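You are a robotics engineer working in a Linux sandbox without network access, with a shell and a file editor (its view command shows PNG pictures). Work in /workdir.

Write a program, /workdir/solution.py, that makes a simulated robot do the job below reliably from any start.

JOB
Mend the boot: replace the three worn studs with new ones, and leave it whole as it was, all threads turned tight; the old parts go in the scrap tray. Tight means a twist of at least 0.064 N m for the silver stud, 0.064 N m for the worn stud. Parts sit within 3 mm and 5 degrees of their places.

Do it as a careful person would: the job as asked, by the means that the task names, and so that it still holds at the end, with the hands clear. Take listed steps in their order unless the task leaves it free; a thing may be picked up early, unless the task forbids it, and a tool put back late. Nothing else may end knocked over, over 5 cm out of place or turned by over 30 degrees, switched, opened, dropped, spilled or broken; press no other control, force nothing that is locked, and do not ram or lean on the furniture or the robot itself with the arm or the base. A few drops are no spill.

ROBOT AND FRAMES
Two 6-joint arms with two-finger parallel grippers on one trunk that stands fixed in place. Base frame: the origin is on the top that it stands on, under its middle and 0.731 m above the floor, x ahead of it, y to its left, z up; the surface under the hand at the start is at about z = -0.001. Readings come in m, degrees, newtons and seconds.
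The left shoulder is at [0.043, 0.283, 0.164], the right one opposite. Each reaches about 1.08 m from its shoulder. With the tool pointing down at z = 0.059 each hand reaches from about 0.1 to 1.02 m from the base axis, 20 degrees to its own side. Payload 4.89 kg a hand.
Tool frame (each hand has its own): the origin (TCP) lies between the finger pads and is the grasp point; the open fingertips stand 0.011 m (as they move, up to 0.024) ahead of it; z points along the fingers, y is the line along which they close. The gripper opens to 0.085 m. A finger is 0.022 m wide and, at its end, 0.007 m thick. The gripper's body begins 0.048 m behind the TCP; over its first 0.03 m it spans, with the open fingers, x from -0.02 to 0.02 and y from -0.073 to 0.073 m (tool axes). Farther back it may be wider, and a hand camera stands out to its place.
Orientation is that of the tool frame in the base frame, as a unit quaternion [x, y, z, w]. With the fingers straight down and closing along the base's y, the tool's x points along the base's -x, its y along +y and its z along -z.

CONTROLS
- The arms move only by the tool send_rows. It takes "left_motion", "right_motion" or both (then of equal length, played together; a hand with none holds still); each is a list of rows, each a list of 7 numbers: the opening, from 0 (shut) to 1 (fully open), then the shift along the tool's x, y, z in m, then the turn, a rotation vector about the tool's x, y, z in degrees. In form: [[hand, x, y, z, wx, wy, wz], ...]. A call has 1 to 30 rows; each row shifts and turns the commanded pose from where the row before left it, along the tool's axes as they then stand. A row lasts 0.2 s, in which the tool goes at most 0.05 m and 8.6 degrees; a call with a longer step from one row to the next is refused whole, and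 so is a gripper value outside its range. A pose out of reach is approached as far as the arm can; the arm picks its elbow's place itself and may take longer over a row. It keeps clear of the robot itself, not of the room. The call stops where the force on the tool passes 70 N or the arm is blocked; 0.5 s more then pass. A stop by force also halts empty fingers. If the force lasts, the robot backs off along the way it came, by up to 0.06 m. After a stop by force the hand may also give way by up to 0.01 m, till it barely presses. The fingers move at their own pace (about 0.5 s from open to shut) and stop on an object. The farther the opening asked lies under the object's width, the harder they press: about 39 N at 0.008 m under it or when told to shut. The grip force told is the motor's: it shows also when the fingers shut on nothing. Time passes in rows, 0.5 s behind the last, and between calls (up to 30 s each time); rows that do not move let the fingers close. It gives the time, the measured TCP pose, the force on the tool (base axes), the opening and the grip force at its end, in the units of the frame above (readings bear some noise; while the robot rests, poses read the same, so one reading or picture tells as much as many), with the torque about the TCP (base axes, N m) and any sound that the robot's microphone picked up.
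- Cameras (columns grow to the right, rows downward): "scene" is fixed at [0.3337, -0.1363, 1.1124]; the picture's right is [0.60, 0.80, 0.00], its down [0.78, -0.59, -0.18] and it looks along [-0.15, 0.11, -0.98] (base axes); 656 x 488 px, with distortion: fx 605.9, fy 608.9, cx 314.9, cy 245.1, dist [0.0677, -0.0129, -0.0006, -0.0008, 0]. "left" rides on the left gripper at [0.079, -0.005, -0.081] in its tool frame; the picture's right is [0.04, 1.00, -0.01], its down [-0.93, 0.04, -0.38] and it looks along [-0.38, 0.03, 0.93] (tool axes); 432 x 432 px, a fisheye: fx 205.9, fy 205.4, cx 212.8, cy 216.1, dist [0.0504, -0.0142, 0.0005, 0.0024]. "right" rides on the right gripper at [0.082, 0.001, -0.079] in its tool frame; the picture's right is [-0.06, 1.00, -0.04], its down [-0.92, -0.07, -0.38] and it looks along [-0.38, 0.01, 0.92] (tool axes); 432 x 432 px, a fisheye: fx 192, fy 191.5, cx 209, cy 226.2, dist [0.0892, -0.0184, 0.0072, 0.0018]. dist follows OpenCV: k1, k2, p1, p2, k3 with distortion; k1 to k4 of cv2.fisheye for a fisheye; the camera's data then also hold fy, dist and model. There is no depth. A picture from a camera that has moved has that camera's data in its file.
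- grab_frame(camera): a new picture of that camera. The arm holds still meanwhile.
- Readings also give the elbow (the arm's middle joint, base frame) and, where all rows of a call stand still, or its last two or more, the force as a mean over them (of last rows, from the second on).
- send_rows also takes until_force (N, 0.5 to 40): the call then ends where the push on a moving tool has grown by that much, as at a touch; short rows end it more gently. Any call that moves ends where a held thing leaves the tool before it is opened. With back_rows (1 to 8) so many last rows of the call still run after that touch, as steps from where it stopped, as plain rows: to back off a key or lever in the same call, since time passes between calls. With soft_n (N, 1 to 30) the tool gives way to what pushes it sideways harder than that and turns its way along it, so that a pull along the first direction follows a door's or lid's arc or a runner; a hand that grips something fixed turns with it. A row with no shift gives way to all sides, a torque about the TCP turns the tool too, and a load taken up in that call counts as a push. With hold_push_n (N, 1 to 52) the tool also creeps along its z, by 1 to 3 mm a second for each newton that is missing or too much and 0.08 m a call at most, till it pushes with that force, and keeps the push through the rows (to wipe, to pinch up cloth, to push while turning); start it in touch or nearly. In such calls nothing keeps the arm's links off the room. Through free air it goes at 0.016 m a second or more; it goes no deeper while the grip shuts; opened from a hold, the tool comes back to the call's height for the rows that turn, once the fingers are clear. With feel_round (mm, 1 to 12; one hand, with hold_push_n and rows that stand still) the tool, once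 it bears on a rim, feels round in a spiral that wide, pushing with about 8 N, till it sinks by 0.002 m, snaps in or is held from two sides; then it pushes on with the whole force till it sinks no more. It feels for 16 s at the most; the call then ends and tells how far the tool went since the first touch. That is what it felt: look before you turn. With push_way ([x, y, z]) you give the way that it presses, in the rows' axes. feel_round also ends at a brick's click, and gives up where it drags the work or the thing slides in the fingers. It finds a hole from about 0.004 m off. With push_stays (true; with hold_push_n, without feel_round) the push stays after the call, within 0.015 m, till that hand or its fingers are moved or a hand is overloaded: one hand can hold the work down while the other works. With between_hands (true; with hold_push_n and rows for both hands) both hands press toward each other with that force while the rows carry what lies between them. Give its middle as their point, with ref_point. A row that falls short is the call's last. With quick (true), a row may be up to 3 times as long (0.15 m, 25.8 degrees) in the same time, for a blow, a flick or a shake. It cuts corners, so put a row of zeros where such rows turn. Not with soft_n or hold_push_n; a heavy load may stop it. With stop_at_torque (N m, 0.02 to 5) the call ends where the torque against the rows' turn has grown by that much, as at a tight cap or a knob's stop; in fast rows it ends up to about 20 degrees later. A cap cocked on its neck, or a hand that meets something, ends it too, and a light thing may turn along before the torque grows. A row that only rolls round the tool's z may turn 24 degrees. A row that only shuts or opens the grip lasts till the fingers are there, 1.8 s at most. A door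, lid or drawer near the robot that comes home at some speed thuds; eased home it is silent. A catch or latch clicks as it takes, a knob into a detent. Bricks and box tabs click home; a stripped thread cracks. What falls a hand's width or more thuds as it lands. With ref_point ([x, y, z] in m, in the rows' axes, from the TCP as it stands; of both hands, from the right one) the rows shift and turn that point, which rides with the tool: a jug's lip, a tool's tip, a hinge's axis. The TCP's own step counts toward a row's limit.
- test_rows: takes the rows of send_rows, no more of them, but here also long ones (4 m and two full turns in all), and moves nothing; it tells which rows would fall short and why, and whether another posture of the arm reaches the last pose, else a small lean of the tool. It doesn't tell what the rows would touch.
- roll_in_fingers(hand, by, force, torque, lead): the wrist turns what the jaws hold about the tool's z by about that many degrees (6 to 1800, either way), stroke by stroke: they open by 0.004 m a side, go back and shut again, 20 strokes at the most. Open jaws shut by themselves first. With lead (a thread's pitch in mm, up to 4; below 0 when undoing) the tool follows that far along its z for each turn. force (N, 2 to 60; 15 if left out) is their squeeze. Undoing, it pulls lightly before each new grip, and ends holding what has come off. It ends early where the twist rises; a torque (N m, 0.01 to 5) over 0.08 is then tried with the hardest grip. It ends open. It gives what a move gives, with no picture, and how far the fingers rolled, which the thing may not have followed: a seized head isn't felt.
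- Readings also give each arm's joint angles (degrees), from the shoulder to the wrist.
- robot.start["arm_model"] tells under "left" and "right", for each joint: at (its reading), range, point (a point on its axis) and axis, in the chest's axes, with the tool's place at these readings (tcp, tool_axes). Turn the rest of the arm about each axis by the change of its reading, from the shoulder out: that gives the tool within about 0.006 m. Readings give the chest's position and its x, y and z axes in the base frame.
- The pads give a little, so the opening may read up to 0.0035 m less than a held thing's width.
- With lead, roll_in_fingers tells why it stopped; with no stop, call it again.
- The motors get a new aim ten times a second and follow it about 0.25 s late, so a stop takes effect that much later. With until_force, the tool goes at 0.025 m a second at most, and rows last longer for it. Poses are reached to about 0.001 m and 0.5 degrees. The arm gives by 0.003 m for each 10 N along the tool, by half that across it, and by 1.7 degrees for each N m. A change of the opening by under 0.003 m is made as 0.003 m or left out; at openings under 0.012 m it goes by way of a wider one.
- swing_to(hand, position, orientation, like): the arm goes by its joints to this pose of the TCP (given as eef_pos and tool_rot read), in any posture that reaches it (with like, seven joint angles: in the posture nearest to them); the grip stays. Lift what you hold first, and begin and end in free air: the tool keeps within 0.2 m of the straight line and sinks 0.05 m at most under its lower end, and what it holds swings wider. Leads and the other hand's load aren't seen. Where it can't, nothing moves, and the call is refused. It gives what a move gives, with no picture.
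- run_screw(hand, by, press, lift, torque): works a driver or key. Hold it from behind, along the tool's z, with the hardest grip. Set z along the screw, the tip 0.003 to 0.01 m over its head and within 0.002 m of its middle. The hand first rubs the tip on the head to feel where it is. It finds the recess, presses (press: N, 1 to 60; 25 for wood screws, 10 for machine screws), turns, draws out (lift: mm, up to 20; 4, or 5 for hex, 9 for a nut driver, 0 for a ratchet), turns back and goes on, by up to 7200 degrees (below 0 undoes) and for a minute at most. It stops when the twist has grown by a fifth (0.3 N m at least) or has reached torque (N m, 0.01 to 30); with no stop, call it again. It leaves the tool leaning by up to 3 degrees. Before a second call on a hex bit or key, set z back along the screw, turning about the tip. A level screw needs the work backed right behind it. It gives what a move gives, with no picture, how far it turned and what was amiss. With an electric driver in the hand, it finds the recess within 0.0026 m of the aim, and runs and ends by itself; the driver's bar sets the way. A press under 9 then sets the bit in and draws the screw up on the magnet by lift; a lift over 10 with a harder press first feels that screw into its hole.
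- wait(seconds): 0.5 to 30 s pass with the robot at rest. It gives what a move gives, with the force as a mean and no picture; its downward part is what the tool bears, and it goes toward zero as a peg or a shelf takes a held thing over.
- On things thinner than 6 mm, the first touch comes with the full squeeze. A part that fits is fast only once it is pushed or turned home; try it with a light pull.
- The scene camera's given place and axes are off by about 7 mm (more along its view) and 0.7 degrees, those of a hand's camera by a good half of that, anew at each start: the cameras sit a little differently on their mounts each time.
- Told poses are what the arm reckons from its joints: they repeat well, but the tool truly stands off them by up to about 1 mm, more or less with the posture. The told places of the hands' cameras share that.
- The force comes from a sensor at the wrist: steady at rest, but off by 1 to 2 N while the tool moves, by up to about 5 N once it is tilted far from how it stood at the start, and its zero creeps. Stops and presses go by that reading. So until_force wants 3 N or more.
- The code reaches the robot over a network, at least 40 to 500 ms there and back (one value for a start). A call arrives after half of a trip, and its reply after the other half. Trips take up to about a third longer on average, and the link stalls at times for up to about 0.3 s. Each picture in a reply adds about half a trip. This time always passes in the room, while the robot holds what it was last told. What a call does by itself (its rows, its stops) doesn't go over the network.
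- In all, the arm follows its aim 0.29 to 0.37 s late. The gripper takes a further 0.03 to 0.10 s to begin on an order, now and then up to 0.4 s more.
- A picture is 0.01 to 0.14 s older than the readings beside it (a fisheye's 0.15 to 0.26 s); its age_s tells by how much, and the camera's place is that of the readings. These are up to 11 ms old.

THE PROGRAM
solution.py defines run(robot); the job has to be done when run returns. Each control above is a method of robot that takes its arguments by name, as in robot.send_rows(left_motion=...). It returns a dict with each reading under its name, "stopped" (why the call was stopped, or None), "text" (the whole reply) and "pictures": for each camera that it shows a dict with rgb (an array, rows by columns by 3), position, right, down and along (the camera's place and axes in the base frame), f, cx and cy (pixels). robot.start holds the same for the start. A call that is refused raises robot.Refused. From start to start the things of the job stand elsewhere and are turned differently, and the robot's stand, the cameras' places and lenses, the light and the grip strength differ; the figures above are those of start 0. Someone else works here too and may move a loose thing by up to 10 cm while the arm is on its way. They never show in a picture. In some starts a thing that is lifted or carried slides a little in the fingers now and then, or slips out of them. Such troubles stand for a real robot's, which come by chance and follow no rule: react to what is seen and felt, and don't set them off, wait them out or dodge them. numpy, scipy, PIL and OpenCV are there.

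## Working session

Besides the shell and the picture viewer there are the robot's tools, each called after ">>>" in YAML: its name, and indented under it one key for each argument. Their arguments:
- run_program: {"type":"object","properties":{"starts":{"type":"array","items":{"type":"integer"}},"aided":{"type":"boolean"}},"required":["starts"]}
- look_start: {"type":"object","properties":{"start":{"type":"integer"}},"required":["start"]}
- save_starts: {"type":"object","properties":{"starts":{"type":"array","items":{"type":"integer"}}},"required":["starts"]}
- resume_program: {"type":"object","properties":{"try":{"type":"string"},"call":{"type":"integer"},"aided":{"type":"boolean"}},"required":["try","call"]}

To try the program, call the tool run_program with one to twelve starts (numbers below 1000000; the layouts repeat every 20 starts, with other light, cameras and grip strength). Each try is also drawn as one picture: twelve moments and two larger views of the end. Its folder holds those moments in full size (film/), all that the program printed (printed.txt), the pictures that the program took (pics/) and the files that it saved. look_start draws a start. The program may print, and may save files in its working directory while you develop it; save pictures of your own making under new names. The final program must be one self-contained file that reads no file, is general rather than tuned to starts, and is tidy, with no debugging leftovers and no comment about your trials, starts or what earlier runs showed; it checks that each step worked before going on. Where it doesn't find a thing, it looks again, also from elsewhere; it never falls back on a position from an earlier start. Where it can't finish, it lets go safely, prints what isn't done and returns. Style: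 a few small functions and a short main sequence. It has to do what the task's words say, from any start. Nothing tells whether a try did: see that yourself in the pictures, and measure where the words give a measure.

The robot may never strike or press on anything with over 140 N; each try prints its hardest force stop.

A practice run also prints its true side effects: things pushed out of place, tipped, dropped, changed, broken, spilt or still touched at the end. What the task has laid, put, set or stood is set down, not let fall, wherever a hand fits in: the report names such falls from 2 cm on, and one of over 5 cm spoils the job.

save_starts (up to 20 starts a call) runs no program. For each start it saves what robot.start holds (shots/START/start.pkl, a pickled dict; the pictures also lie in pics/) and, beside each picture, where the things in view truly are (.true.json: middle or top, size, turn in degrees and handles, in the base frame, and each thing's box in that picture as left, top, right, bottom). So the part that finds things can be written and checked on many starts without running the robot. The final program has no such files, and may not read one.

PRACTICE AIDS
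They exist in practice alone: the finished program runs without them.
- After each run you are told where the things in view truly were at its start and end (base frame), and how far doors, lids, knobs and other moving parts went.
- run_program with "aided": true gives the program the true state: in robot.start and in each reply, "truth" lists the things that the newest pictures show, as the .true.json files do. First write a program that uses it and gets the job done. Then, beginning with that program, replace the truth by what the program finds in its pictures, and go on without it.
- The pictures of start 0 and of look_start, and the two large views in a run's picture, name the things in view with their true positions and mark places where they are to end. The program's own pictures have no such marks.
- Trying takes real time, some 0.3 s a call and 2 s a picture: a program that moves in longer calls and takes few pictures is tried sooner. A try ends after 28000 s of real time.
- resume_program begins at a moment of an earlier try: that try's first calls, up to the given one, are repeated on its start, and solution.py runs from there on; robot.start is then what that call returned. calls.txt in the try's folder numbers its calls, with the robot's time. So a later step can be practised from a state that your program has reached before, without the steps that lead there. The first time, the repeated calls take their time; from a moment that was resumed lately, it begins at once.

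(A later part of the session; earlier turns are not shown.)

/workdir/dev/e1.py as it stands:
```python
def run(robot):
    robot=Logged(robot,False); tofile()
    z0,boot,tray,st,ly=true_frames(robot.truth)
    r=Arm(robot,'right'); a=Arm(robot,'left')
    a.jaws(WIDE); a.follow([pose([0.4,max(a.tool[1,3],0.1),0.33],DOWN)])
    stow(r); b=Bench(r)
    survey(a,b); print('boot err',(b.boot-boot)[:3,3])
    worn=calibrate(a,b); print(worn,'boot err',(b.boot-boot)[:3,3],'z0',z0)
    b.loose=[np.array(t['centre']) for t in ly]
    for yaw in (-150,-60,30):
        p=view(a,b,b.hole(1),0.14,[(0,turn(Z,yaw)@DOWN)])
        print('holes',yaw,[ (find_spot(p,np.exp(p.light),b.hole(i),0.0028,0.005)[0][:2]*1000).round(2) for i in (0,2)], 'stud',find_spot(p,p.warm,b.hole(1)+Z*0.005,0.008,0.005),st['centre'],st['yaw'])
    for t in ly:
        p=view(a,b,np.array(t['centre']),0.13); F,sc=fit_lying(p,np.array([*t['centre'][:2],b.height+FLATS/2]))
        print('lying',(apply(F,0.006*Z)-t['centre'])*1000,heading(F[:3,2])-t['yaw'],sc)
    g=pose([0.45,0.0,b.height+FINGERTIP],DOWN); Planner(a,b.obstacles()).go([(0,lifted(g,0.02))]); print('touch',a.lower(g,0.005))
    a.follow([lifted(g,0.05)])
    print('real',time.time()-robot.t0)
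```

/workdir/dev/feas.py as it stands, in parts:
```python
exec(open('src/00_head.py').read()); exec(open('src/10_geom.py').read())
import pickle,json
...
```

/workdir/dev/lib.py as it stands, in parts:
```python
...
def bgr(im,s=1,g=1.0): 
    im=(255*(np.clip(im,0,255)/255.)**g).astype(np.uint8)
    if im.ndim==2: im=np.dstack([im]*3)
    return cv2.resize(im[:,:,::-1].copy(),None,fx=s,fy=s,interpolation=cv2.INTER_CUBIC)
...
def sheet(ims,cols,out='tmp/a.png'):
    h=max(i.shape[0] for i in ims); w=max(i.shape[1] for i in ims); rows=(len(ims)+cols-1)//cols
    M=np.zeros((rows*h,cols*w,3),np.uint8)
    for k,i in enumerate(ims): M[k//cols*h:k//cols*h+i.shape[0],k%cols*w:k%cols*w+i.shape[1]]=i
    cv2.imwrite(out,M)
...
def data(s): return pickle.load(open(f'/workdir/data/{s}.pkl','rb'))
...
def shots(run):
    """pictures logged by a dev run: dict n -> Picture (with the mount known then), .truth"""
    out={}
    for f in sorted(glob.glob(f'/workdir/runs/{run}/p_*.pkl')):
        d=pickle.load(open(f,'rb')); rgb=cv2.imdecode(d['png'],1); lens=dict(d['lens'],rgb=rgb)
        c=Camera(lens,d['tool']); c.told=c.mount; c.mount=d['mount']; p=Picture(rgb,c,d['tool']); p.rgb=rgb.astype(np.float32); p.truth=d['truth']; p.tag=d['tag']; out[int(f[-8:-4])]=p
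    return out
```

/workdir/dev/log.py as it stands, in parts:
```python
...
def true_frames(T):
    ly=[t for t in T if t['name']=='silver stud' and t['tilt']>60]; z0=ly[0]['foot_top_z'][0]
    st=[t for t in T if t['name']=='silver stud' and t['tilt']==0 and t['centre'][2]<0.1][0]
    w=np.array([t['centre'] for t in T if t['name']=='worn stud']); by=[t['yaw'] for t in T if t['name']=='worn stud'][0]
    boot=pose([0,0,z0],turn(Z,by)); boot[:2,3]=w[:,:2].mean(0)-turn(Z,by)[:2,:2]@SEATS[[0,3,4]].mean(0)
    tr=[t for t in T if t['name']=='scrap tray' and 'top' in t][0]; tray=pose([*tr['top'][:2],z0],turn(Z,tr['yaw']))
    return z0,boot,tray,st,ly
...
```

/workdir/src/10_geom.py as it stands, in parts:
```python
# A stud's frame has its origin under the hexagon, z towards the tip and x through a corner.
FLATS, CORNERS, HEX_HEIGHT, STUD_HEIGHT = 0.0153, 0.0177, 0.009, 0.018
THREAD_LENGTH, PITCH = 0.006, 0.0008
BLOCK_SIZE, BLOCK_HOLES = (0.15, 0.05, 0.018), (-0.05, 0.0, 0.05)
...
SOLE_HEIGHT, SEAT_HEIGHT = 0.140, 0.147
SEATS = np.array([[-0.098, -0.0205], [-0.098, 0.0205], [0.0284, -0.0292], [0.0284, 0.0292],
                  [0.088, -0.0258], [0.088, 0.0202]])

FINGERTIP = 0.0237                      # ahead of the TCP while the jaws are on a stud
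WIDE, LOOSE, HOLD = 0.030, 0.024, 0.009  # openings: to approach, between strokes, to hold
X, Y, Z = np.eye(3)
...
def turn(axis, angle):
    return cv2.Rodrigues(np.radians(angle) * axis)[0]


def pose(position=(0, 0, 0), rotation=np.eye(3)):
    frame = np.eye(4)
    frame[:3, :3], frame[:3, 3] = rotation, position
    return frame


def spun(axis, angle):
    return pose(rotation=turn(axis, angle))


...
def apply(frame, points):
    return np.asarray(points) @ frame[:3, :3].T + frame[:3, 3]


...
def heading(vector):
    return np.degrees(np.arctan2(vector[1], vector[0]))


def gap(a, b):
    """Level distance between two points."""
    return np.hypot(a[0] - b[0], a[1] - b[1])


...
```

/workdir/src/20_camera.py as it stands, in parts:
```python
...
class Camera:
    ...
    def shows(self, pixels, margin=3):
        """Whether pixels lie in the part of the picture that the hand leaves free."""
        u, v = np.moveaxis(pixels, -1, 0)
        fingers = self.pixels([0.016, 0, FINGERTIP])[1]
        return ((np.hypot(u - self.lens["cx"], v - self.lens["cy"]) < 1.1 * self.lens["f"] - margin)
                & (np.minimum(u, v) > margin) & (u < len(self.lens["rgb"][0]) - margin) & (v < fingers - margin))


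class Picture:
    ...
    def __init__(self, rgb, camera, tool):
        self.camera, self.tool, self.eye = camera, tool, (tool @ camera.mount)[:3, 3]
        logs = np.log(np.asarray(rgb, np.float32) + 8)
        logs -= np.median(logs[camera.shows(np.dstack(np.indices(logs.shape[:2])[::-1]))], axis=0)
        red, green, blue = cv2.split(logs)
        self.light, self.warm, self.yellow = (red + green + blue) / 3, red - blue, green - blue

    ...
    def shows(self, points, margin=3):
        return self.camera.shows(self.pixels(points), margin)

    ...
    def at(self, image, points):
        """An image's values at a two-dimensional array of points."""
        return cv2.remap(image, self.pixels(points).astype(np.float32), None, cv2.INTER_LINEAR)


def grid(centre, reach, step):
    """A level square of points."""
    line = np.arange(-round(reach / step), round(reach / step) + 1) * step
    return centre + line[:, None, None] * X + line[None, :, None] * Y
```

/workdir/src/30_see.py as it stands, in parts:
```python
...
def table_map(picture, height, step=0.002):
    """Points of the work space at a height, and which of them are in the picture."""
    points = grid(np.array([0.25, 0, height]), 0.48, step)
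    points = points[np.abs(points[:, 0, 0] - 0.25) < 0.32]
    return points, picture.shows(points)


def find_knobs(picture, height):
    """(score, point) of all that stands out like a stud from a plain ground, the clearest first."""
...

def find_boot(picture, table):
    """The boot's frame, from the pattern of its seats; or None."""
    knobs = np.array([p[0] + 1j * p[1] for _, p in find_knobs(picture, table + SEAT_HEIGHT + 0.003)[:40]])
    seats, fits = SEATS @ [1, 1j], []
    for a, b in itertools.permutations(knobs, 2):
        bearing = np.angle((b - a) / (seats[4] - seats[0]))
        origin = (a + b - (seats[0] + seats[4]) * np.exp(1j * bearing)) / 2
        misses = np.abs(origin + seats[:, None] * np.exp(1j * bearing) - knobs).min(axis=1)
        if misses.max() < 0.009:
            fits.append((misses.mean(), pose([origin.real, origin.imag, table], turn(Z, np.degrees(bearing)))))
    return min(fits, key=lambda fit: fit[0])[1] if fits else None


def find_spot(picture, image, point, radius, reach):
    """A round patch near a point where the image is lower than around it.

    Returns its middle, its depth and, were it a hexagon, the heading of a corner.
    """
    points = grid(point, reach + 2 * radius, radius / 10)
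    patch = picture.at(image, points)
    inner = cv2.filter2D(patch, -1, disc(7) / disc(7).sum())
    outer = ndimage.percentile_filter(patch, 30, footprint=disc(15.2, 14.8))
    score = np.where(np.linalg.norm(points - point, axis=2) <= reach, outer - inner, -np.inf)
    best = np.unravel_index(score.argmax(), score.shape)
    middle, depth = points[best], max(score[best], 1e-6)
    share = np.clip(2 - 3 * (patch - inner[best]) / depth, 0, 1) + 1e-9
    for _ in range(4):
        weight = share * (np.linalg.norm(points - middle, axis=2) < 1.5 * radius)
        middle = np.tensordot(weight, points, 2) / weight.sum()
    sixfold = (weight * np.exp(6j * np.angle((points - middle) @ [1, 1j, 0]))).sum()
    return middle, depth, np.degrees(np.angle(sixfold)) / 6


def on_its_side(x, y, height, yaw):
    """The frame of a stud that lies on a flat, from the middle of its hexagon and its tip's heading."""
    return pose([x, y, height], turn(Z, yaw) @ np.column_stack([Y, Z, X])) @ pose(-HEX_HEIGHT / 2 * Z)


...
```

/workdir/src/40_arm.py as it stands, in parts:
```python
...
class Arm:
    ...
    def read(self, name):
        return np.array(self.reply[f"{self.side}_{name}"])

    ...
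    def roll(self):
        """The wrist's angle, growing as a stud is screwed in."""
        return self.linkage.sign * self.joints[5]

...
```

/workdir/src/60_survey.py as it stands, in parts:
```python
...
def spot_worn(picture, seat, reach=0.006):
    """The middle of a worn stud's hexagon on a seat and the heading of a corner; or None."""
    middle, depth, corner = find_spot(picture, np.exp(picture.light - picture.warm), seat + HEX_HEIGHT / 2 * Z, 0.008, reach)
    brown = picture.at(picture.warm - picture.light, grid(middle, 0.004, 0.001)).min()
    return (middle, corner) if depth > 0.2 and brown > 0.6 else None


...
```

>>> run_program:
  starts: [0,4,10,16,18,11]
  aided: true

```text
start 0: the program crashed; ended at 51 s after 30 calls; force stops 0; side effects: none; picture: runs/016_start0/film.png
truly, at the start (base frame, m): silver stud middle [0.16, -0.243, 0.006], turned -74.0 degrees; silver stud middle [0.302, 0.173, 0.152], turned -87.0 degrees; silver stud middle [0.258, 0.045, 0.152], turned -87.0 degrees; silver stud middle [0.248, -0.186, 0.023], turned -38.0 degrees; silver stud middle [0.154, -0.125, 0.006], turned -16.0 degrees; silver stud middle [0.31, -0.013, 0.152], turned -87.0 degrees; worn stud middle [0.261, 0.171, 0.152], turned -87.0 degrees; worn stud middle [0.316, 0.047, 0.152], turned -87.0 degrees; worn stud middle [0.264, -0.015, 0.152], turned -87.0 degrees; scrap tray top [0.386, -0.136, 0.003], turned -119.0 degrees; rugby boot middle [0.286, 0.074, 0.072], turned -87.0 degrees
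truly, at the end (base frame, m): silver stud middle [0.16, -0.243, 0.006], turned -74.0 degrees; silver stud middle [0.302, 0.173, 0.152], turned -87.0 degrees; silver stud middle [0.248, -0.186, 0.023], turned -38.0 degrees; silver stud middle [0.154, -0.125, 0.006], turned -16.0 degrees; silver stud middle [0.31, -0.013, 0.152], turned -87.0 degrees; worn stud middle [0.261, 0.171, 0.152], turned -87.0 degrees; worn stud middle [0.316, 0.047, 0.152], turned -87.0 degrees; scrap tray top [0.386, -0.136, 0.003], turned -119.0 degrees; stud block middle [0.248, -0.186, 0.008], turned -102.0 degrees; scrap tray middle [0.386, -0.136, 0.01], turned -119.0 degrees
Traceback (most recent call last):
  File "solution.py", line 688, in run
    survey(a,b); print('boot err',(b.boot-boot)[:3,3])
    ~~~~~~^^^^^
  File "solution.py", line 605, in survey
    raise Setback("the boot, the stud block or the tray was not found")
<run_path>.Setback: the boot, the stud block or the tray was not found

start 4: the program crashed; ended at 52 s after 30 calls; force stops 0; side effects: none; picture: runs/016_start4/film.png
truly, at the start (base frame, m): silver stud middle [0.165, -0.347, 0.002], turned -100.0 degrees; silver stud middle [0.312, 0.076, 0.147], turned -94.0 degrees; silver stud middle [0.254, -0.047, 0.147], turned -94.0 degrees; silver stud middle [0.271, -0.275, 0.018], turned -6.0 degrees; silver stud middle [0.192, -0.195, 0.002], turned 56.0 degrees; silver stud middle [0.299, -0.11, 0.147], turned -94.0 degrees; worn stud middle [0.271, 0.079, 0.147], turned -94.0 degrees; worn stud middle [0.312, -0.05, 0.147], turned -94.0 degrees; worn stud middle [0.253, -0.107, 0.147], turned -94.0 degrees; scrap tray top [0.398, -0.283, -0.002], turned -93.0 degrees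; rugby boot middle [0.285, -0.02, 0.067], turned -94.0 degrees
truly, at the end (base frame, m): silver stud middle [0.165, -0.347, 0.002], turned -100.0 degrees; silver stud middle [0.254, -0.047, 0.147], turned -94.0 degrees; silver stud middle [0.271, -0.275, 0.018], turned -6.0 degrees; silver stud middle [0.192, -0.195, 0.002], turned 56.0 degrees; worn stud middle [0.253, -0.107, 0.147], turned -94.0 degrees; scrap tray top [0.398, -0.283, -0.002], turned -93.0 degrees; stud block middle [0.271, -0.275, 0.003], turned -75.0 degrees; scrap tray middle [0.398, -0.283, 0.005], turned -93.0 degrees; rugby boot middle [0.285, -0.02, 0.067], turned -94.0 degrees
Traceback (most recent call last):
  File "solution.py", line 688, in run
    survey(a,b); print('boot err',(b.boot-boot)[:3,3])
    ~~~~~~^^^^^
  File "solution.py", line 605, in survey
    raise Setback("the boot, the stud block or the tray was not found")
<run_path>.Setback: the boot, the stud block or the tray was not found

start 10: the program crashed; ended at 48 s after 30 calls; force stops 0; side effects: none; picture: runs/016_start10/film.png
truly, at the start (base frame, m): silver stud middle [0.085, -0.153, 0.005], turned -149.0 degrees; silver stud middle [0.203, 0.116, 0.151], turned -86.0 degrees; silver stud middle [0.163, -0.013, 0.151], turned -86.0 degrees; silver stud middle [0.141, -0.26, 0.021], turned 48.0 degrees; silver stud middle [0.084, -0.113, 0.005], turned 71.0 degrees; silver stud middle [0.216, -0.069, 0.151], turned -86.0 degrees; worn stud middle [0.162, 0.113, 0.151], turned -86.0 degrees; worn stud middle [0.221, -0.009, 0.151], turned -86.0 degrees; worn stud middle [0.17, -0.073, 0.151], turned -86.0 degrees; scrap tray top [0.272, -0.252, 0.001], turned -85.0 degrees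; scrap tray middle [0.272, -0.252, 0.008], turned -85.0 degrees
truly, at the end (base frame, m): silver stud middle [0.085, -0.153, 0.005], turned -149.0 degrees; silver stud middle [0.163, -0.013, 0.151], turned -86.0 degrees; silver stud middle [0.141, -0.26, 0.021], turned 48.0 degrees; silver stud middle [0.084, -0.113, 0.005], turned 71.0 degrees; worn stud middle [0.17, -0.073, 0.151], turned -86.0 degrees; scrap tray top [0.272, -0.252, 0.001], turned -85.0 degrees; scrap tray middle [0.272, -0.252, 0.008], turned -85.0 degrees; stud block middle [0.141, -0.26, 0.006], turned -83.0 degrees
Traceback (most recent call last):
  File "solution.py", line 688, in run
    survey(a,b); print('boot err',(b.boot-boot)[:3,3])
    ~~~~~~^^^^^
  File "solution.py", line 605, in survey
    raise Setback("the boot, the stud block or the tray was not found")
<run_path>.Setback: the boot, the stud block or the tray was not found

start 16: the program crashed; ended at 49 s after 30 calls; force stops 0; side effects: none; picture: runs/016_start16/film.png
truly, at the start (base frame, m): silver stud middle [0.401, -0.128, 0.004], turned -113.0 degrees; silver stud middle [0.321, 0.016, 0.15], turned -94.0 degrees; silver stud middle [0.263, -0.106, 0.15], turned -94.0 degrees; silver stud middle [0.252, -0.354, 0.021], turned 27.0 degrees; silver stud middle [0.174, -0.117, 0.004], turned 180.0 degrees; silver stud middle [0.308, -0.169, 0.15], turned -94.0 degrees; worn stud middle [0.28, 0.019, 0.15], turned -94.0 degrees; worn stud middle [0.321, -0.11, 0.15], turned -94.0 degrees; worn stud middle [0.262, -0.166, 0.15], turned -94.0 degrees; scrap tray top [0.386, -0.299, 0.001], turned -97.0 degrees; rugby boot middle [0.294, -0.08, 0.07], turned -94.0 degrees
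truly, at the end (base frame, m): silver stud middle [0.401, -0.128, 0.004], turned -113.0 degrees; silver stud middle [0.263, -0.106, 0.15], turned -94.0 degrees; silver stud middle [0.252, -0.354, 0.021], turned 27.0 degrees; silver stud middle [0.174, -0.117, 0.004], turned 180.0 degrees; silver stud middle [0.308, -0.169, 0.15], turned -94.0 degrees; worn stud middle [0.321, -0.11, 0.15], turned -94.0 degrees; worn stud middle [0.262, -0.166, 0.15], turned -94.0 degrees; scrap tray top [0.386, -0.299, 0.001], turned -97.0 degrees; stud block middle [0.252, -0.354, 0.006], turned -75.0 degrees; scrap tray middle [0.386, -0.299, 0.008], turned -97.0 degrees; rugby boot middle [0.294, -0.08, 0.07], turned -94.0 degrees
Traceback (most recent call last):
  File "solution.py", line 688, in run
    survey(a,b); print('boot err',(b.boot-boot)[:3,3])
    ~~~~~~^^^^^
  File "solution.py", line 605, in survey
    raise Setback("the boot, the stud block or the tray was not found")
<run_path>.Setback: the boot, the stud block or the tray was not found

start 18: the program crashed; ended at 55 s after 30 calls; force stops 0; side effects: none; picture: runs/016_start18/film.png
truly, at the start (base frame, m): silver stud middle [0.204, -0.312, 0.0], turned 155.0 degrees; silver stud middle [0.308, 0.192, 0.145], turned -98.0 degrees; silver stud middle [0.241, 0.074, 0.145], turned -98.0 degrees; silver stud middle [0.186, -0.158, 0.016], turned -171.0 degrees; silver stud middle [0.133, 0.029, 0.0], turned 178.0 degrees; silver stud middle [0.281, 0.008, 0.145], turned -98.0 degrees; worn stud middle [0.268, 0.198, 0.145], turned -98.0 degrees; worn stud middle [0.299, 0.066, 0.145], turned -98.0 degrees; worn stud middle [0.236, 0.014, 0.145], turned -98.0 degrees; scrap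 tray top [0.326, -0.139, -0.004], turned -103.0 degrees
truly, at the end (base frame, m): silver stud middle [0.204, -0.312, 0.0], turned 155.0 degrees; silver stud middle [0.308, 0.192, 0.145], turned -98.0 degrees; silver stud middle [0.186, -0.158, 0.016], turned -171.0 degrees; silver stud middle [0.133, 0.029, 0.0], turned 178.0 degrees; worn stud middle [0.268, 0.198, 0.145], turned -98.0 degrees; scrap tray top [0.326, -0.139, -0.004], turned -103.0 degrees; stud block middle [0.186, -0.158, 0.001], turned -61.0 degrees; scrap tray middle [0.326, -0.139, 0.003], turned -103.0 degrees
Traceback (most recent call last):
  File "solution.py", line 688, in run
    survey(a,b); print('boot err',(b.boot-boot)[:3,3])
    ~~~~~~^^^^^
  File "solution.py", line 605, in survey
    raise Setback("the boot, the stud block or the tray was not found")
<run_path>.Setback: the boot, the stud block or the tray was not found

start 11: the program crashed; ended at 51 s after 30 calls; force stops 0; side effects: none; picture: runs/016_start11/film.png
truly, at the start (base frame, m): silver stud middle [0.181, -0.111, 0.001], turned 33.0 degrees; silver stud middle [0.299, 0.175, 0.147], turned -99.0 degrees; silver stud middle [0.23, 0.059, 0.147], turned -99.0 degrees; silver stud middle [0.217, -0.151, 0.017], turned -38.0 degrees; silver stud middle [0.136, -0.231, 0.001], turned -40.0 degrees; silver stud middle [0.269, -0.008, 0.147], turned -99.0 degrees; worn stud middle [0.259, 0.182, 0.147], turned -99.0 degrees; worn stud middle [0.287, 0.05, 0.147], turned -99.0 degrees; worn stud middle [0.223, -0.001, 0.147], turned -99.0 degrees; scrap tray top [0.312, -0.221, -0.003], turned -94.0 degrees; scrap tray middle [0.312, -0.221, 0.004], turned -94.0 degrees; rugby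 boot middle [0.263, 0.082, 0.067], turned -99.0 degrees
truly, at the end (base frame, m): silver stud middle [0.181, -0.111, 0.001], turned 33.0 degrees; silver stud middle [0.299, 0.175, 0.147], turned -99.0 degrees; silver stud middle [0.217, -0.151, 0.017], turned -38.0 degrees; silver stud middle [0.136, -0.231, 0.001], turned -40.0 degrees; worn stud middle [0.259, 0.182, 0.147], turned -99.0 degrees; worn stud middle [0.287, 0.05, 0.147], turned -99.0 degrees; scrap tray top [0.312, -0.221, -0.003], turned -94.0 degrees; scrap tray middle [0.312, -0.221, 0.004], turned -94.0 degrees; stud block middle [0.217, -0.151, 0.002], turned -99.0 degrees
Traceback (most recent call last):
  File "solution.py", line 688, in run
    survey(a,b); print('boot err',(b.boot-boot)[:3,3])
    ~~~~~~^^^^^
  File "solution.py", line 605, in survey
    raise Setback("the boot, the stud block or the tray was not found")
<run_path>.Setback: the boot, the stud block or the tray was not found
```

```bash
cd /workdir && cat > tmp/t.py <<'E'
exec(open('dev/lib.py').read()); import time
ims=[]
for s in (0,4,10,16,18,11):
    P=shots(f'016_start{s}'); p=list(P.values())[0]; z0,boot,tray,st,ly=true_frames(data(s)['start']['truth'])
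    h=-0.005+SEAT_HEIGHT+0.003
    K=find_knobs(p,h); seats=apply(boot,np.c_[SEATS,[SEAT_HEIGHT]*6])
    print(s,p.eye,len(K),[ (lambda j:(int(j),round(gap(K[j][1],q)*1000),round(float(K[j][0]),3)))(np.argmin([gap(k[1],q) for k in K])) for q in seats])
    pts,seen=table_map(p,h); im=bgr(p.at(p.rgb,pts))
    for v,q in K: cv2.circle(im,(int((q[1]-pts[0,0,1])/0.002),int((q[0]-pts[0,0,0])/0.002)),9,(0,255,0))
    ims.append(im)
sheet(ims,3)
E
python3 tmp/t.py
```

```text
0 [0.2696 0.02   0.4203] 46 [(6, 12, 0.134), (23, 9, 0.054), (2, 33, 0.156), (1, 6, 0.161), (13, 5, 0.097), (28, 5, 0.041)]
4 [0.2696 0.0207 0.4195] 45 [(1, 10, 0.15), (31, 10, 0.041), (2, 13, 0.128), (0, 2, 0.159), (10, 9, 0.101), (37, 4, 0.027)]
10 [0.2698 0.0205 0.4206] 25 [(2, 5, 0.142), (2, 37, 0.142), (18, 9, 0.035), (9, 5, 0.072), (4, 7, 0.11), (23, 15, 0.014)]
16 [0.2699 0.0195 0.4199] 33 [(21, 41, 0.042), (21, 6, 0.042), (2, 22, 0.118), (0, 6, 0.146), (13, 13, 0.069), (8, 21, 0.096)]
18 [0.2709 0.0198 0.4202] 44 [(4, 4, 0.162), (38, 12, 0.032), (25, 5, 0.065), (1, 4, 0.18), (7, 2, 0.134), (24, 4, 0.068)]
11 [0.27   0.0194 0.42  ] 38 [(0, 10, 0.155), (20, 19, 0.052), (31, 26, 0.023), (1, 6, 0.152), (2, 6, 0.135), (32, 7, 0.022)]
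```

View /workdir/tmp/a.png

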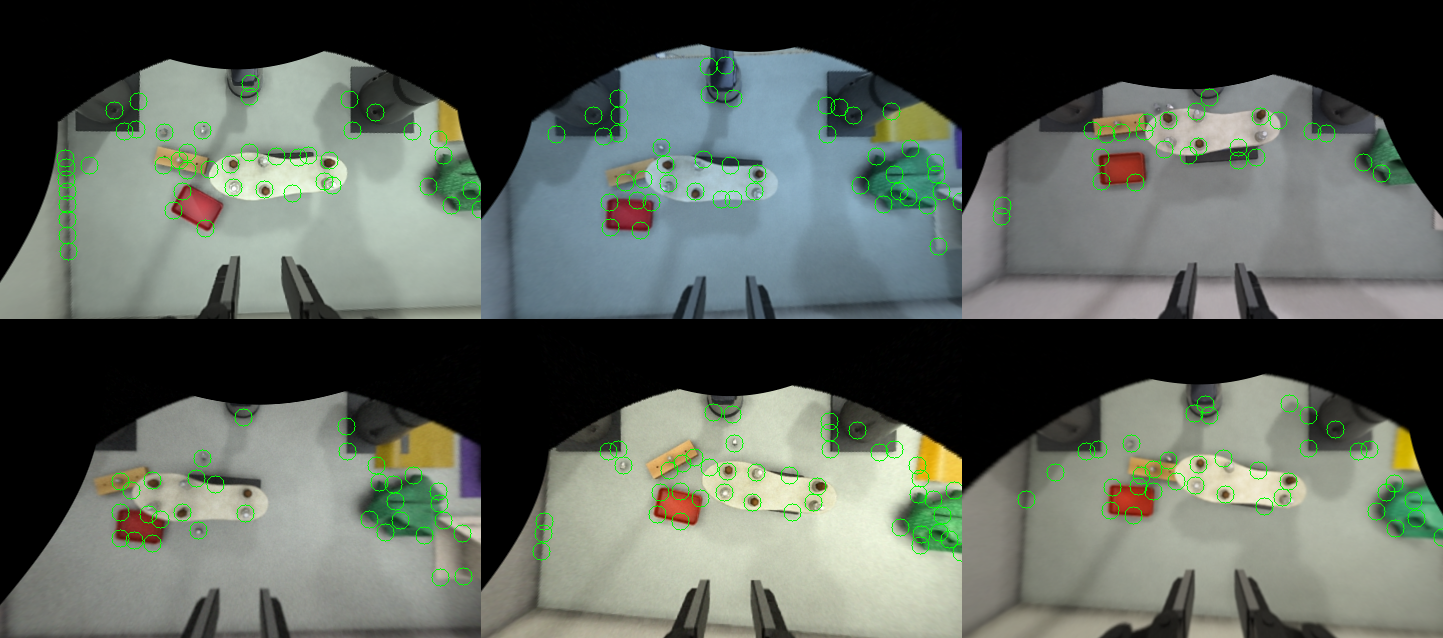

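```bash
cd /workdir && cat > tmp/t.py <<'E'
exec(open('dev/lib.py').read()); import time
acc=[]
for s in (0,4,10,16,18,11):
    P=shots(f'016_start{s}'); p=list(P.values())[0]; z0,boot,tray,st,ly=true_frames(data(s)['start']['truth'])
    seats=apply(boot,np.c_[SEATS,[SEAT_HEIGHT]*6])
    f=[spot_worn(p,seats[i],0.016) for i in range(6)]; print([x is not None for x in f])
    d=np.mean([f[i][0]-seats[i] for i in (0,3,4)],0); boot[:2,3]+=d[:2]
    G=apply(boot,grid(SOLE_HEIGHT*Z,0.16,0.0005)[:,180:-180]); acc.append(np.clip(p.at(p.light,G),-0.1,0.5))
A=np.mean(acc,0); 
g=np.gradient(cv2.GaussianBlur(A,(0,0),2),axis=1)
for x in (-0.13,-0.12,-0.1,-0.08,-0.06,-0.04,-0.02,0,0.02,0.04,0.06,0.08,0.1,0.12,0.13):
    r=g[int(round((x+0.16)/0.0005))]; print(x,r[:100].argmax()*0.5-70,(r[180:].argmin()+180)*0.5-70,end=' | ')
r=np.gradient(A[:,130:150].mean(1)); print(r[:100].argmax()*0.5-160,(r[500:].argmin()+500)*0.5-160)
sheet([bgr((A.T+0.1)*400,1.5)],1)
E
python3 tmp/t.py
```

```text
[True, False, False, True, True, False]
[True, False, False, True, True, False]
[True, False, False, True, True, False]
[True, False, False, True, True, False]
[True, False, False, True, True, False]
[True, False, False, True, True, False]
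-0.13 -22.5 24.5 | -0.12 -30.0 31.0 | -0.1 -34.5 36.5 | -0.08 -34.0 37.0 | -0.06 -33.0 37.5 | -0.04 -31.0 38.0 | -0.02 -31.5 40.0 | 0 -34.5 43.0 | 0.02 -40.5 46.0 | 0.04 -46.5 48.0 | 0.06 -48.5 47.5 | 0.08 -47.0 44.0 | 0.1 -43.5 38.0 | 0.12 -33.5 26.5 | 0.13 -25.5 20.0 | -139.5 138.5
```

View /workdir/tmp/a.png

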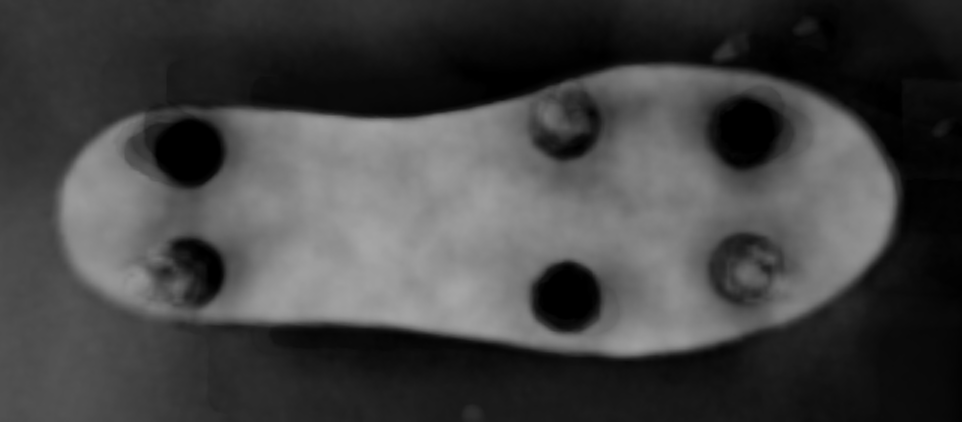

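```bash
cd /workdir && python3 - <<'E'
s=open('src/30_see.py').read()
a=s.index('def find_boot('); b=s.index('def find_spot(')
s=s[:a]+s[b:]
s=s[:s.index('def on_its_side(')]+'''def fit_edges(picture, edges, places, yaws, width):
    """The level frame, among places and yaws, in which a model's edges show best, and its score.

    An edge is (start, end, sign): to its left the thing is brighter (1), darker (-1) or either (0).
    """
    starts, ends, signs = (np.array(part) for part in zip(*edges))
    shares = np.linspace(0, 1, 2 + 84 // len(edges))[1:-1]
    points = np.vstack([starts + share * (ends - starts) for share in shares])
    left, signs = np.tile(np.cross(Z, ends - starts), (len(shares), 1)), np.tile(signs, len(shares))
    left *= width / np.linalg.norm(left, axis=1, keepdims=True)
    scores = []
    for yaw in yaws:
        inside, outside = (picture.at(picture.light, places[:, None] + apply(spun(Z, yaw), points + side))
                           for side in (left, -left))
        step = np.tanh((inside - outside) / 0.15)
        scores.append(np.where(signs, signs * step, 0.7 * np.abs(step)).mean(axis=1))
    i, j = np.unravel_index(np.argmax(scores), np.shape(scores))
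    return pose(places[j], turn(Z, yaws[i])), scores[i][j]


def refit_edges(picture, edges, frame, width):
    places = grid(frame[:3, 3], 1.5 * width, width / 5).reshape(-1, 3)
    return fit_edges(picture, edges, places, heading(frame[:3, 0]) + np.arange(-8, 9), width)


def find_boot(picture, table):
    """The boot's frame, from the outline of its pale sole; or None."""
    corners = np.column_stack([SOLE, np.full(len(SOLE), SOLE_HEIGHT)])
    edges = [(a, b, 1) for a, b in zip(corners, np.roll(corners, -1, axis=0))]
    points, seen = table_map(picture, table + SOLE_HEIGHT, 0.006)
    light = ndimage.minimum_filter(np.where(seen, picture.at(picture.light, points), -1), 3)
    places = points[light >= np.percentile(light, 93)] - SOLE_HEIGHT * Z
    rough = [fit_edges(picture, edges, places, np.arange(first, first + 180, 5), 0.007)[0] for first in (0, 180)]
    boot, score = max((refit_edges(picture, edges, frame, 0.003) for frame in rough), key=lambda fit: fit[1])
    DBG.append([round(float(refit_edges(picture, edges, frame, 0.003)[1]),2) for frame in rough])
    return boot if score > 0.6 and picture.shows(apply(boot, corners)).mean() > 0.8 else None


def find_lying(picture, point, reach):
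    """A new stud lying near a point: its frame (in the hexagon's middle, x to the tip) and a score."""
    a, b, h, r = CORNERS / 4, FLATS / 2, HEX_HEIGHT / 2, THREAD_RADIUS
    foot, tip = -h - THREAD_LENGTH, STUD_HEIGHT - h
    flank = [((h, a, b), (-h, a, b), 1), ((h, 2 * a, 0), (-h, 2 * a, 0), 0), ((-h, a, b), (-h, 2 * a, 0), 0),
             ((-h, r, 0), (foot, r, 0), -1), ((h, 0.0072, 0), (tip, 0.0045, 0), 0)]
    edges = flank + [(end * (1 - 2 * Y), start * (1 - 2 * Y), sign) for start, end, sign in flank] + [
        ((-h, a, b), (-h, -a, b), 1), ((h, a, b), (h, -a, b), 0), ((foot, r, 0), (foot, -r, 0), -1),
        ((tip, 0.003, 0.002), (tip, -0.003, 0.002), 0)]
    rough, _ = fit_edges(picture, edges, grid(point, reach, 0.0008).reshape(-1, 3), np.arange(0, 360, 8), 0.0007)
    return refit_edges(picture, edges, rough, 0.0006)


'''
open('src/30_see.py','w').write(s)
s=open('src/10_geom.py').read()
s=s.replace("THREAD_LENGTH, PITCH = 0.006, 0.0008","THREAD_RADIUS, THREAD_LENGTH, PITCH = 0.0025, 0.006, 0.0008").replace("# A stud's frame has its origin under the hexagon, z towards the tip and x through a corner.\n","# The shapes of the things. A stud's height is counted from the underside of its hexagon.\n")
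s=s.replace('''[0.088, 0.0202]])
''','''[0.088, 0.0202]])
SOLE = np.array([[-140, 0], [-131, -24], [-105, -35], [-25, -31], [10, -37], [50, -49], [95, -46], [125, -31],
                 [140, -3], [125, 24], [95, 41], [45, 49], [-30, 38], [-105, 37], [-131, 25]]) / 1000
''')
open('src/10_geom.py','w').write(s)
E
cat > tmp/t.py <<'E'
exec(open('dev/lib.py').read()); import time
DBG=[]
def err(F,T,per=180): return 'none' if F is None else '%.0f,%.0f,%.0f'%(*((F-T)[:2,3]*1000),(heading(F[:3,0])-heading(T[:3,0])+per/2)%per-per/2)
for s in (0,4,10,16,18,11):
    P=shots(f'016_start{s}'); z0,boot,tray,st,ly=true_frames(data(s)['start']['truth']); t=time.time()
    print(s,' | '.join(err(find_boot(p,-0.005),boot,360)+str(DBG[-1]) for p in P.values()),round(time.time()-t))
E
python3 tmp/t.py
```

```text
0 -5,0,0[0.38, 0.74] | none[0.41, 0.48] | none[0.43, 0.49] | none[0.54, 0.44] | none[0.41, 0.44] | -5,-1,-1[0.43, 0.67] | none[0.38, 0.39] | none[0.41, 0.51] 27
4 7,-2,0[0.46, 0.89] | none[0.52, 0.55] | none[0.45, 0.43] | none[0.56, 0.61] | none[0.41, 0.49] | 10,-2,1[0.48, 0.7] | none[0.32, 0.44] | none[0.46, 0.58] 27
10 -1,4,0[0.52, 0.89] | none[0.4, 0.34] | none[0.4, 0.8] | none[0.45, 0.64] | none[0.33, 0.41] | none[0.41, 0.43] | none[0.38, 0.41] | none[0.43, 0.4] 27
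16 -2,-5,0[0.49, 0.85] | none[0.38, 0.57] | none[0.44, 0.45] | none[0.52, 0.62] | none[0.41, 0.4] | none[0.44, 0.39] | none[0.41, 0.37] | none[0.55, 0.41] 28
18 none[0.48, 0.47] | none[0.42, 0.44] | none[0.41, 0.44] | none[0.55, 0.49] | none[0.44, 0.47] | none[0.47, 0.68] | none[0.42, 0.52] | none[0.46, 0.41] 28
11 -5,-5,0[0.44, 0.9] | none[0.43, 0.54] | none[0.57, 0.69] | none[0.56, 0.41] | none[0.51, 0.43] | none[0.57, 0.84] | none[0.6, 0.43] | none[0.66, 0.6] 23
```

```bash
cd /workdir && python3 - <<'E'
s=open('src/30_see.py').read()
s=s.replace('''    light = ndimage.minimum_filter(np.where(seen, picture.at(picture.light, points), -1), 3)
    places = points[light >= np.percentile(light, 93)] - SOLE_HEIGHT * Z
''','''    light = ndimage.grey_closing(picture.at(picture.light, points), 5)
    ridge = cv2.GaussianBlur(seen * np.tanh(ndimage.white_tophat(light, 19) / 0.15), (0, 0), 5)
    places = points[ridge >= np.percentile(ridge, 95)] - SOLE_HEIGHT * Z
''')
s=s.replace('''    scores = []
    for yaw in yaws:
        inside, outside = (picture.at(picture.light, places[:, None] + apply(spun(Z, yaw), points + side))
                           for side in (left, -left))
        step = np.tanh((inside - outside) / 0.15)
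''','''    light, scores = np.where(picture.free, picture.light, np.nan), []
    for yaw in yaws:
        inside, outside = (picture.at(light, places[:, None] + apply(spun(Z, yaw), points + side))
                           for side in (left, -left))
        step = np.nan_to_num(np.tanh((inside - outside) / 0.15))
''')
open('src/30_see.py','w').write(s)
s=open('src/20_camera.py').read()
s=s.replace('''        logs -= np.median(logs[camera.shows(np.dstack(np.indices(logs.shape[:2])[::-1]))], axis=0)
''','''        self.free = camera.shows(np.dstack(np.indices(logs.shape[:2])[::-1]))
        logs -= np.median(logs[self.free], axis=0)
''')
open('src/20_camera.py','w').write(s)
E
cat > tmp/t.py <<'E'
exec(open('dev/lib.py').read()); import time
DBG=[]
def err(F,T,per=180): return 'none' if F is None else '%.0f,%.0f,%.0f'%(*((F-T)[:2,3]*1000),(heading(F[:3,0])-heading(T[:3,0])+per/2)%per-per/2)
def vis(p,boot): return p.shows(apply(boot,np.c_[SOLE,[0.14]*len(SOLE)])).mean()
for s in (0,4,10,16,18,11):
    P=shots(f'016_start{s}'); z0,boot,tray,st,ly=true_frames(data(s)['start']['truth']); t=time.time()
    print(s,' | '.join('%.1f '%vis(p,boot)+err(find_boot(p,-0.005),boot,360)+str(DBG[-1]) for p in P.values()),round(time.time()-t))
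E
python3 tmp/t.py
```

```text
0 1.0 -5,0,0[0.41, 0.74] | 0.7 none[0.4, 0.49] | 0.5 none[0.41, 0.36] | 0.0 none[0.31, 0.34] | 0.1 none[0.28, 0.28] | 0.9 -5,-1,-1[0.39, 0.65] | 0.3 none[0.28, 0.3] | 0.0 none[0.32, 0.33] 5
4 1.0 7,-2,0[0.44, 0.89] | 1.0 none[0.39, 0.36] | 0.5 none[0.39, 0.37] | 0.3 none[0.27, 0.28] | 0.3 none[0.34, 0.35] | 0.9 10,-1,0[0.48, 0.65] | 0.1 none[0.37, 0.35] | 0.0 none[0.31, 0.31] 3
10 1.0 -1,4,0[0.52, 0.89] | 0.3 none[0.27, 0.36] | 0.6 none[0.32, 0.5] | 0.1 none[0.24, 0.29] | 0.0 none[0.19, 0.21] | 0.0 none[0.25, 0.25] | 0.4 none[0.31, 0.33] | 0.0 none[0.19, 0.25] 3
16 1.0 -2,-5,0[0.39, 0.85] | 1.0 none[0.31, 0.57] | 0.2 none[0.35, 0.28] | 0.2 none[0.29, 0.21] | 0.3 none[0.27, 0.24] | 0.4 none[0.27, 0.3] | 0.0 none[0.25, 0.25] | 0.0 none[0.3, 0.3] 3
18 1.0 none[0.37, 0.58] | 0.7 none[0.32, 0.25] | 0.6 none[0.34, 0.45] | 0.0 none[0.21, 0.25] | 0.0 none[0.29, 0.31] | 0.6 none[0.42, 0.43] | 0.4 none[0.35, 0.34] | 0.0 none[0.22, 0.24] 4
11 1.0 -5,-5,0[0.48, 0.9] | 0.7 none[0.34, 0.51] | 0.5 none[0.38, 0.39] | 0.0 none[0.22, 0.22] | 0.0 none[0.35, 0.38] | 0.5 none[0.45, 0.49] | 0.4 none[0.37, 0.35] | 0.0 none[0.33, 0.34] 4
```

```bash
cd /workdir && python3 - <<'E'
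s=open('src/30_see.py').read()
s=s.replace('''    points, seen = table_map(picture, table + SOLE_HEIGHT, 0.006)
''','''    edges += [((x + 0.011 * s, y - 0.005 * s, SEAT_HEIGHT), (x + 0.011 * s, y + 0.005 * s, SEAT_HEIGHT), -1)
              for x, y in SEATS for s in (-1, 1)]
    points, seen = table_map(picture, table + SOLE_HEIGHT, 0.005)
''').replace("(inside - outside) / 0.15","(inside - outside) / 0.1").replace("np.percentile(ridge, 95)","np.percentile(ridge, 93)").replace("first + 180, 5), 0.007","first + 180, 4), 0.006")
open('src/30_see.py','w').write(s)
E
cat >> tmp/t.py <<'E'
for s in range(20):
    D=data(s); z0,boot,tray,st,ly=true_frames(D['start']['truth'])
    P=[pic(x[1],x[2]) for x in D['pics'] if x[0] in('over','boot')]+[pic(D['start']['pictures'][k]) for k in ('left','right')]
    out=f'{s} '+' | '.join(err(find_boot(p,-0.005),boot,360)+str(DBG[-1]) for p in P if vis(p,boot)>0.85)
    L=[x for x in D['pics'] if x[0]=='lying']
    for k in (0,2):
        p=pic(L[k][1],L[k][2]); t=ly[k//2]; F,sc=find_lying(p,np.array([*t['centre'][:2],z0+FLATS/2]),0.012); out+='  L %.2f %.0f'%(sc,(heading(F[:3,0])-t['yaw']+180)%360-180)
    print(out)
E
python3 tmp/t.py
```

```text
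0 1.0 -4,2,0[0.48, 0.79] | 0.7 none[0.38, 0.5] | 0.5 none[0.35, 0.38] | 0.0 none[0.37, 0.3] | 0.1 none[0.33, 0.27] | 0.9 -5,0,-1[0.41, 0.66] | 0.3 none[0.29, 0.26] | 0.0 none[0.27, 0.37] 13
4 1.0 6,-3,0[0.38, 0.81] | 1.0 8,-7,-1[0.42, 0.73] | 0.5 none[0.35, 0.27] | 0.3 none[0.33, 0.29] | 0.3 none[0.32, 0.34] | 0.9 10,-3,1[0.4, 0.65] | 0.1 none[0.24, 0.26] | 0.0 none[0.29, 0.3] 8
10 1.0 0,3,-0[0.56, 0.86] | 0.3 none[0.37, 0.29] | 0.6 none[0.32, 0.59] | 0.1 none[0.27, 0.26] | 0.0 none[0.23, 0.18] | 0.0 none[0.22, 0.21] | 0.4 none[0.31, 0.27] | 0.0 none[0.29, 0.2] 8
16 1.0 -2,-6,-1[0.45, 0.86] | 1.0 2,-7,-3[0.38, 0.69] | 0.2 none[0.32, 0.27] | 0.2 none[0.29, 0.29] | 0.3 none[0.29, 0.27] | 0.4 none[0.28, 0.29] | 0.0 none[0.22, 0.23] | 0.0 none[0.3, 0.31] 8
18 1.0 -4,-2,0[0.47, 0.72] | 0.7 none[0.39, 0.3] | 0.6 none[0.33, 0.48] | 0.0 none[0.31, 0.2] | 0.0 none[0.24, 0.26] | 0.6 none[0.35, 0.38] | 0.4 none[0.33, 0.29] | 0.0 none[0.3, 0.27] 8
11 1.0 -7,-7,0[0.51, 0.84] | 0.7 none[0.46, 0.54] | 0.5 none[0.4, 0.52] | 0.0 none[0.27, 0.22] | 0.0 none[0.26, 0.29] | 0.5 none[0.41, 0.48] | 0.4 none[0.27, 0.32] | 0.0 none[0.3, 0.23] 8
0 -3,1,-1[0.44, 0.67]  L 0.70 0  L 0.72 -1
1 -5,-7,0[0.37, 0.65]  L 0.64 -1  L 0.72 2
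2 3,-7,0[0.45, 0.9]  L 0.67 0  L 0.68 0
3 2,-2,-1[0.42, 0.73] | 3,4,0[0.45, 0.91]  L 0.71 -1  L 0.75 0
4 10,-3,0[0.46, 0.83]  L 0.72 0  L 0.69 0
5   L 0.71 1  L 0.68 -1
6   L 0.71 -3  L 0.73 2
7 1,-6,2[0.48, 0.65]  L 0.63 -7  L 0.59 -0
8 -6,-0,-1[0.55, 0.9]  L 0.60 0  L 0.77 -2
9 -0,-7,2[0.43, 0.65] | 4,-4,-1[0.52, 0.85]  L 0.66 2  L 0.61 1
10   L 0.69 -1  L 0.63 0
11 -4,-9,-1[0.39, 0.72]  L 0.65 -1  L 0.66 -1
12   L 0.63 2  L 0.68 1
13 -3,-9,4[0.34, 0.61] | 1,-6,1[0.4, 0.8]  L 0.71 0  L 0.68 0
14 3,1,1[0.47, 0.75] | 4,-5,1[0.48, 0.79]  L 0.65 -2  L 0.68 1
15 3,-6,1[0.46, 0.93]  L 0.58 -1  L 0.62 -2
16   L 0.63 3  L 0.60 -1
17 4,-5,0[0.47, 0.91]  L 0.66 0  L 0.63 0
18 none[0.29, 0.55]  L 0.65 2  L 0.62 -3
19 -2,1,0[0.49, 0.83]  L 0.76 -1  L 0.62 0
```

```bash
cd /workdir && sed -i '/DBG.append/d' src/30_see.py && sed -i 's/fit_lying(p,np.array(\[\*t\[.centre.\]\[:2\],b.height+FLATS\/2\]))/find_lying(p,np.array([*t["centre"][:2],b.height+FLATS\/2]),0.006)/; s/apply(F,0.006\*Z)/apply(F,0.0015*X)/; s/heading(F\[:3,2\])/heading(F[:3,0])/' dev/e1.py && cat > dev/wrap.py <<'E'
_run=run
def run(robot):
    import traceback
    try: _run(robot)
    except Exception: print(traceback.format_exc())
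E
cat > build.sh <<'E'
#!/bin/sh
cd /workdir; cat src/*.py dev/log.py ${1:-dev/e1.py} dev/wrap.py > solution.py; python3 -c "import solution"
E
chmod +x build.sh; ./build.sh; grep -n find_lying dev/e1.py
```

```text
14:        p=view(a,b,np.array(t['centre']),0.13); F,sc=find_lying(p,np.array([*t["centre"][:2],b.height+FLATS/2]),0.006)
```

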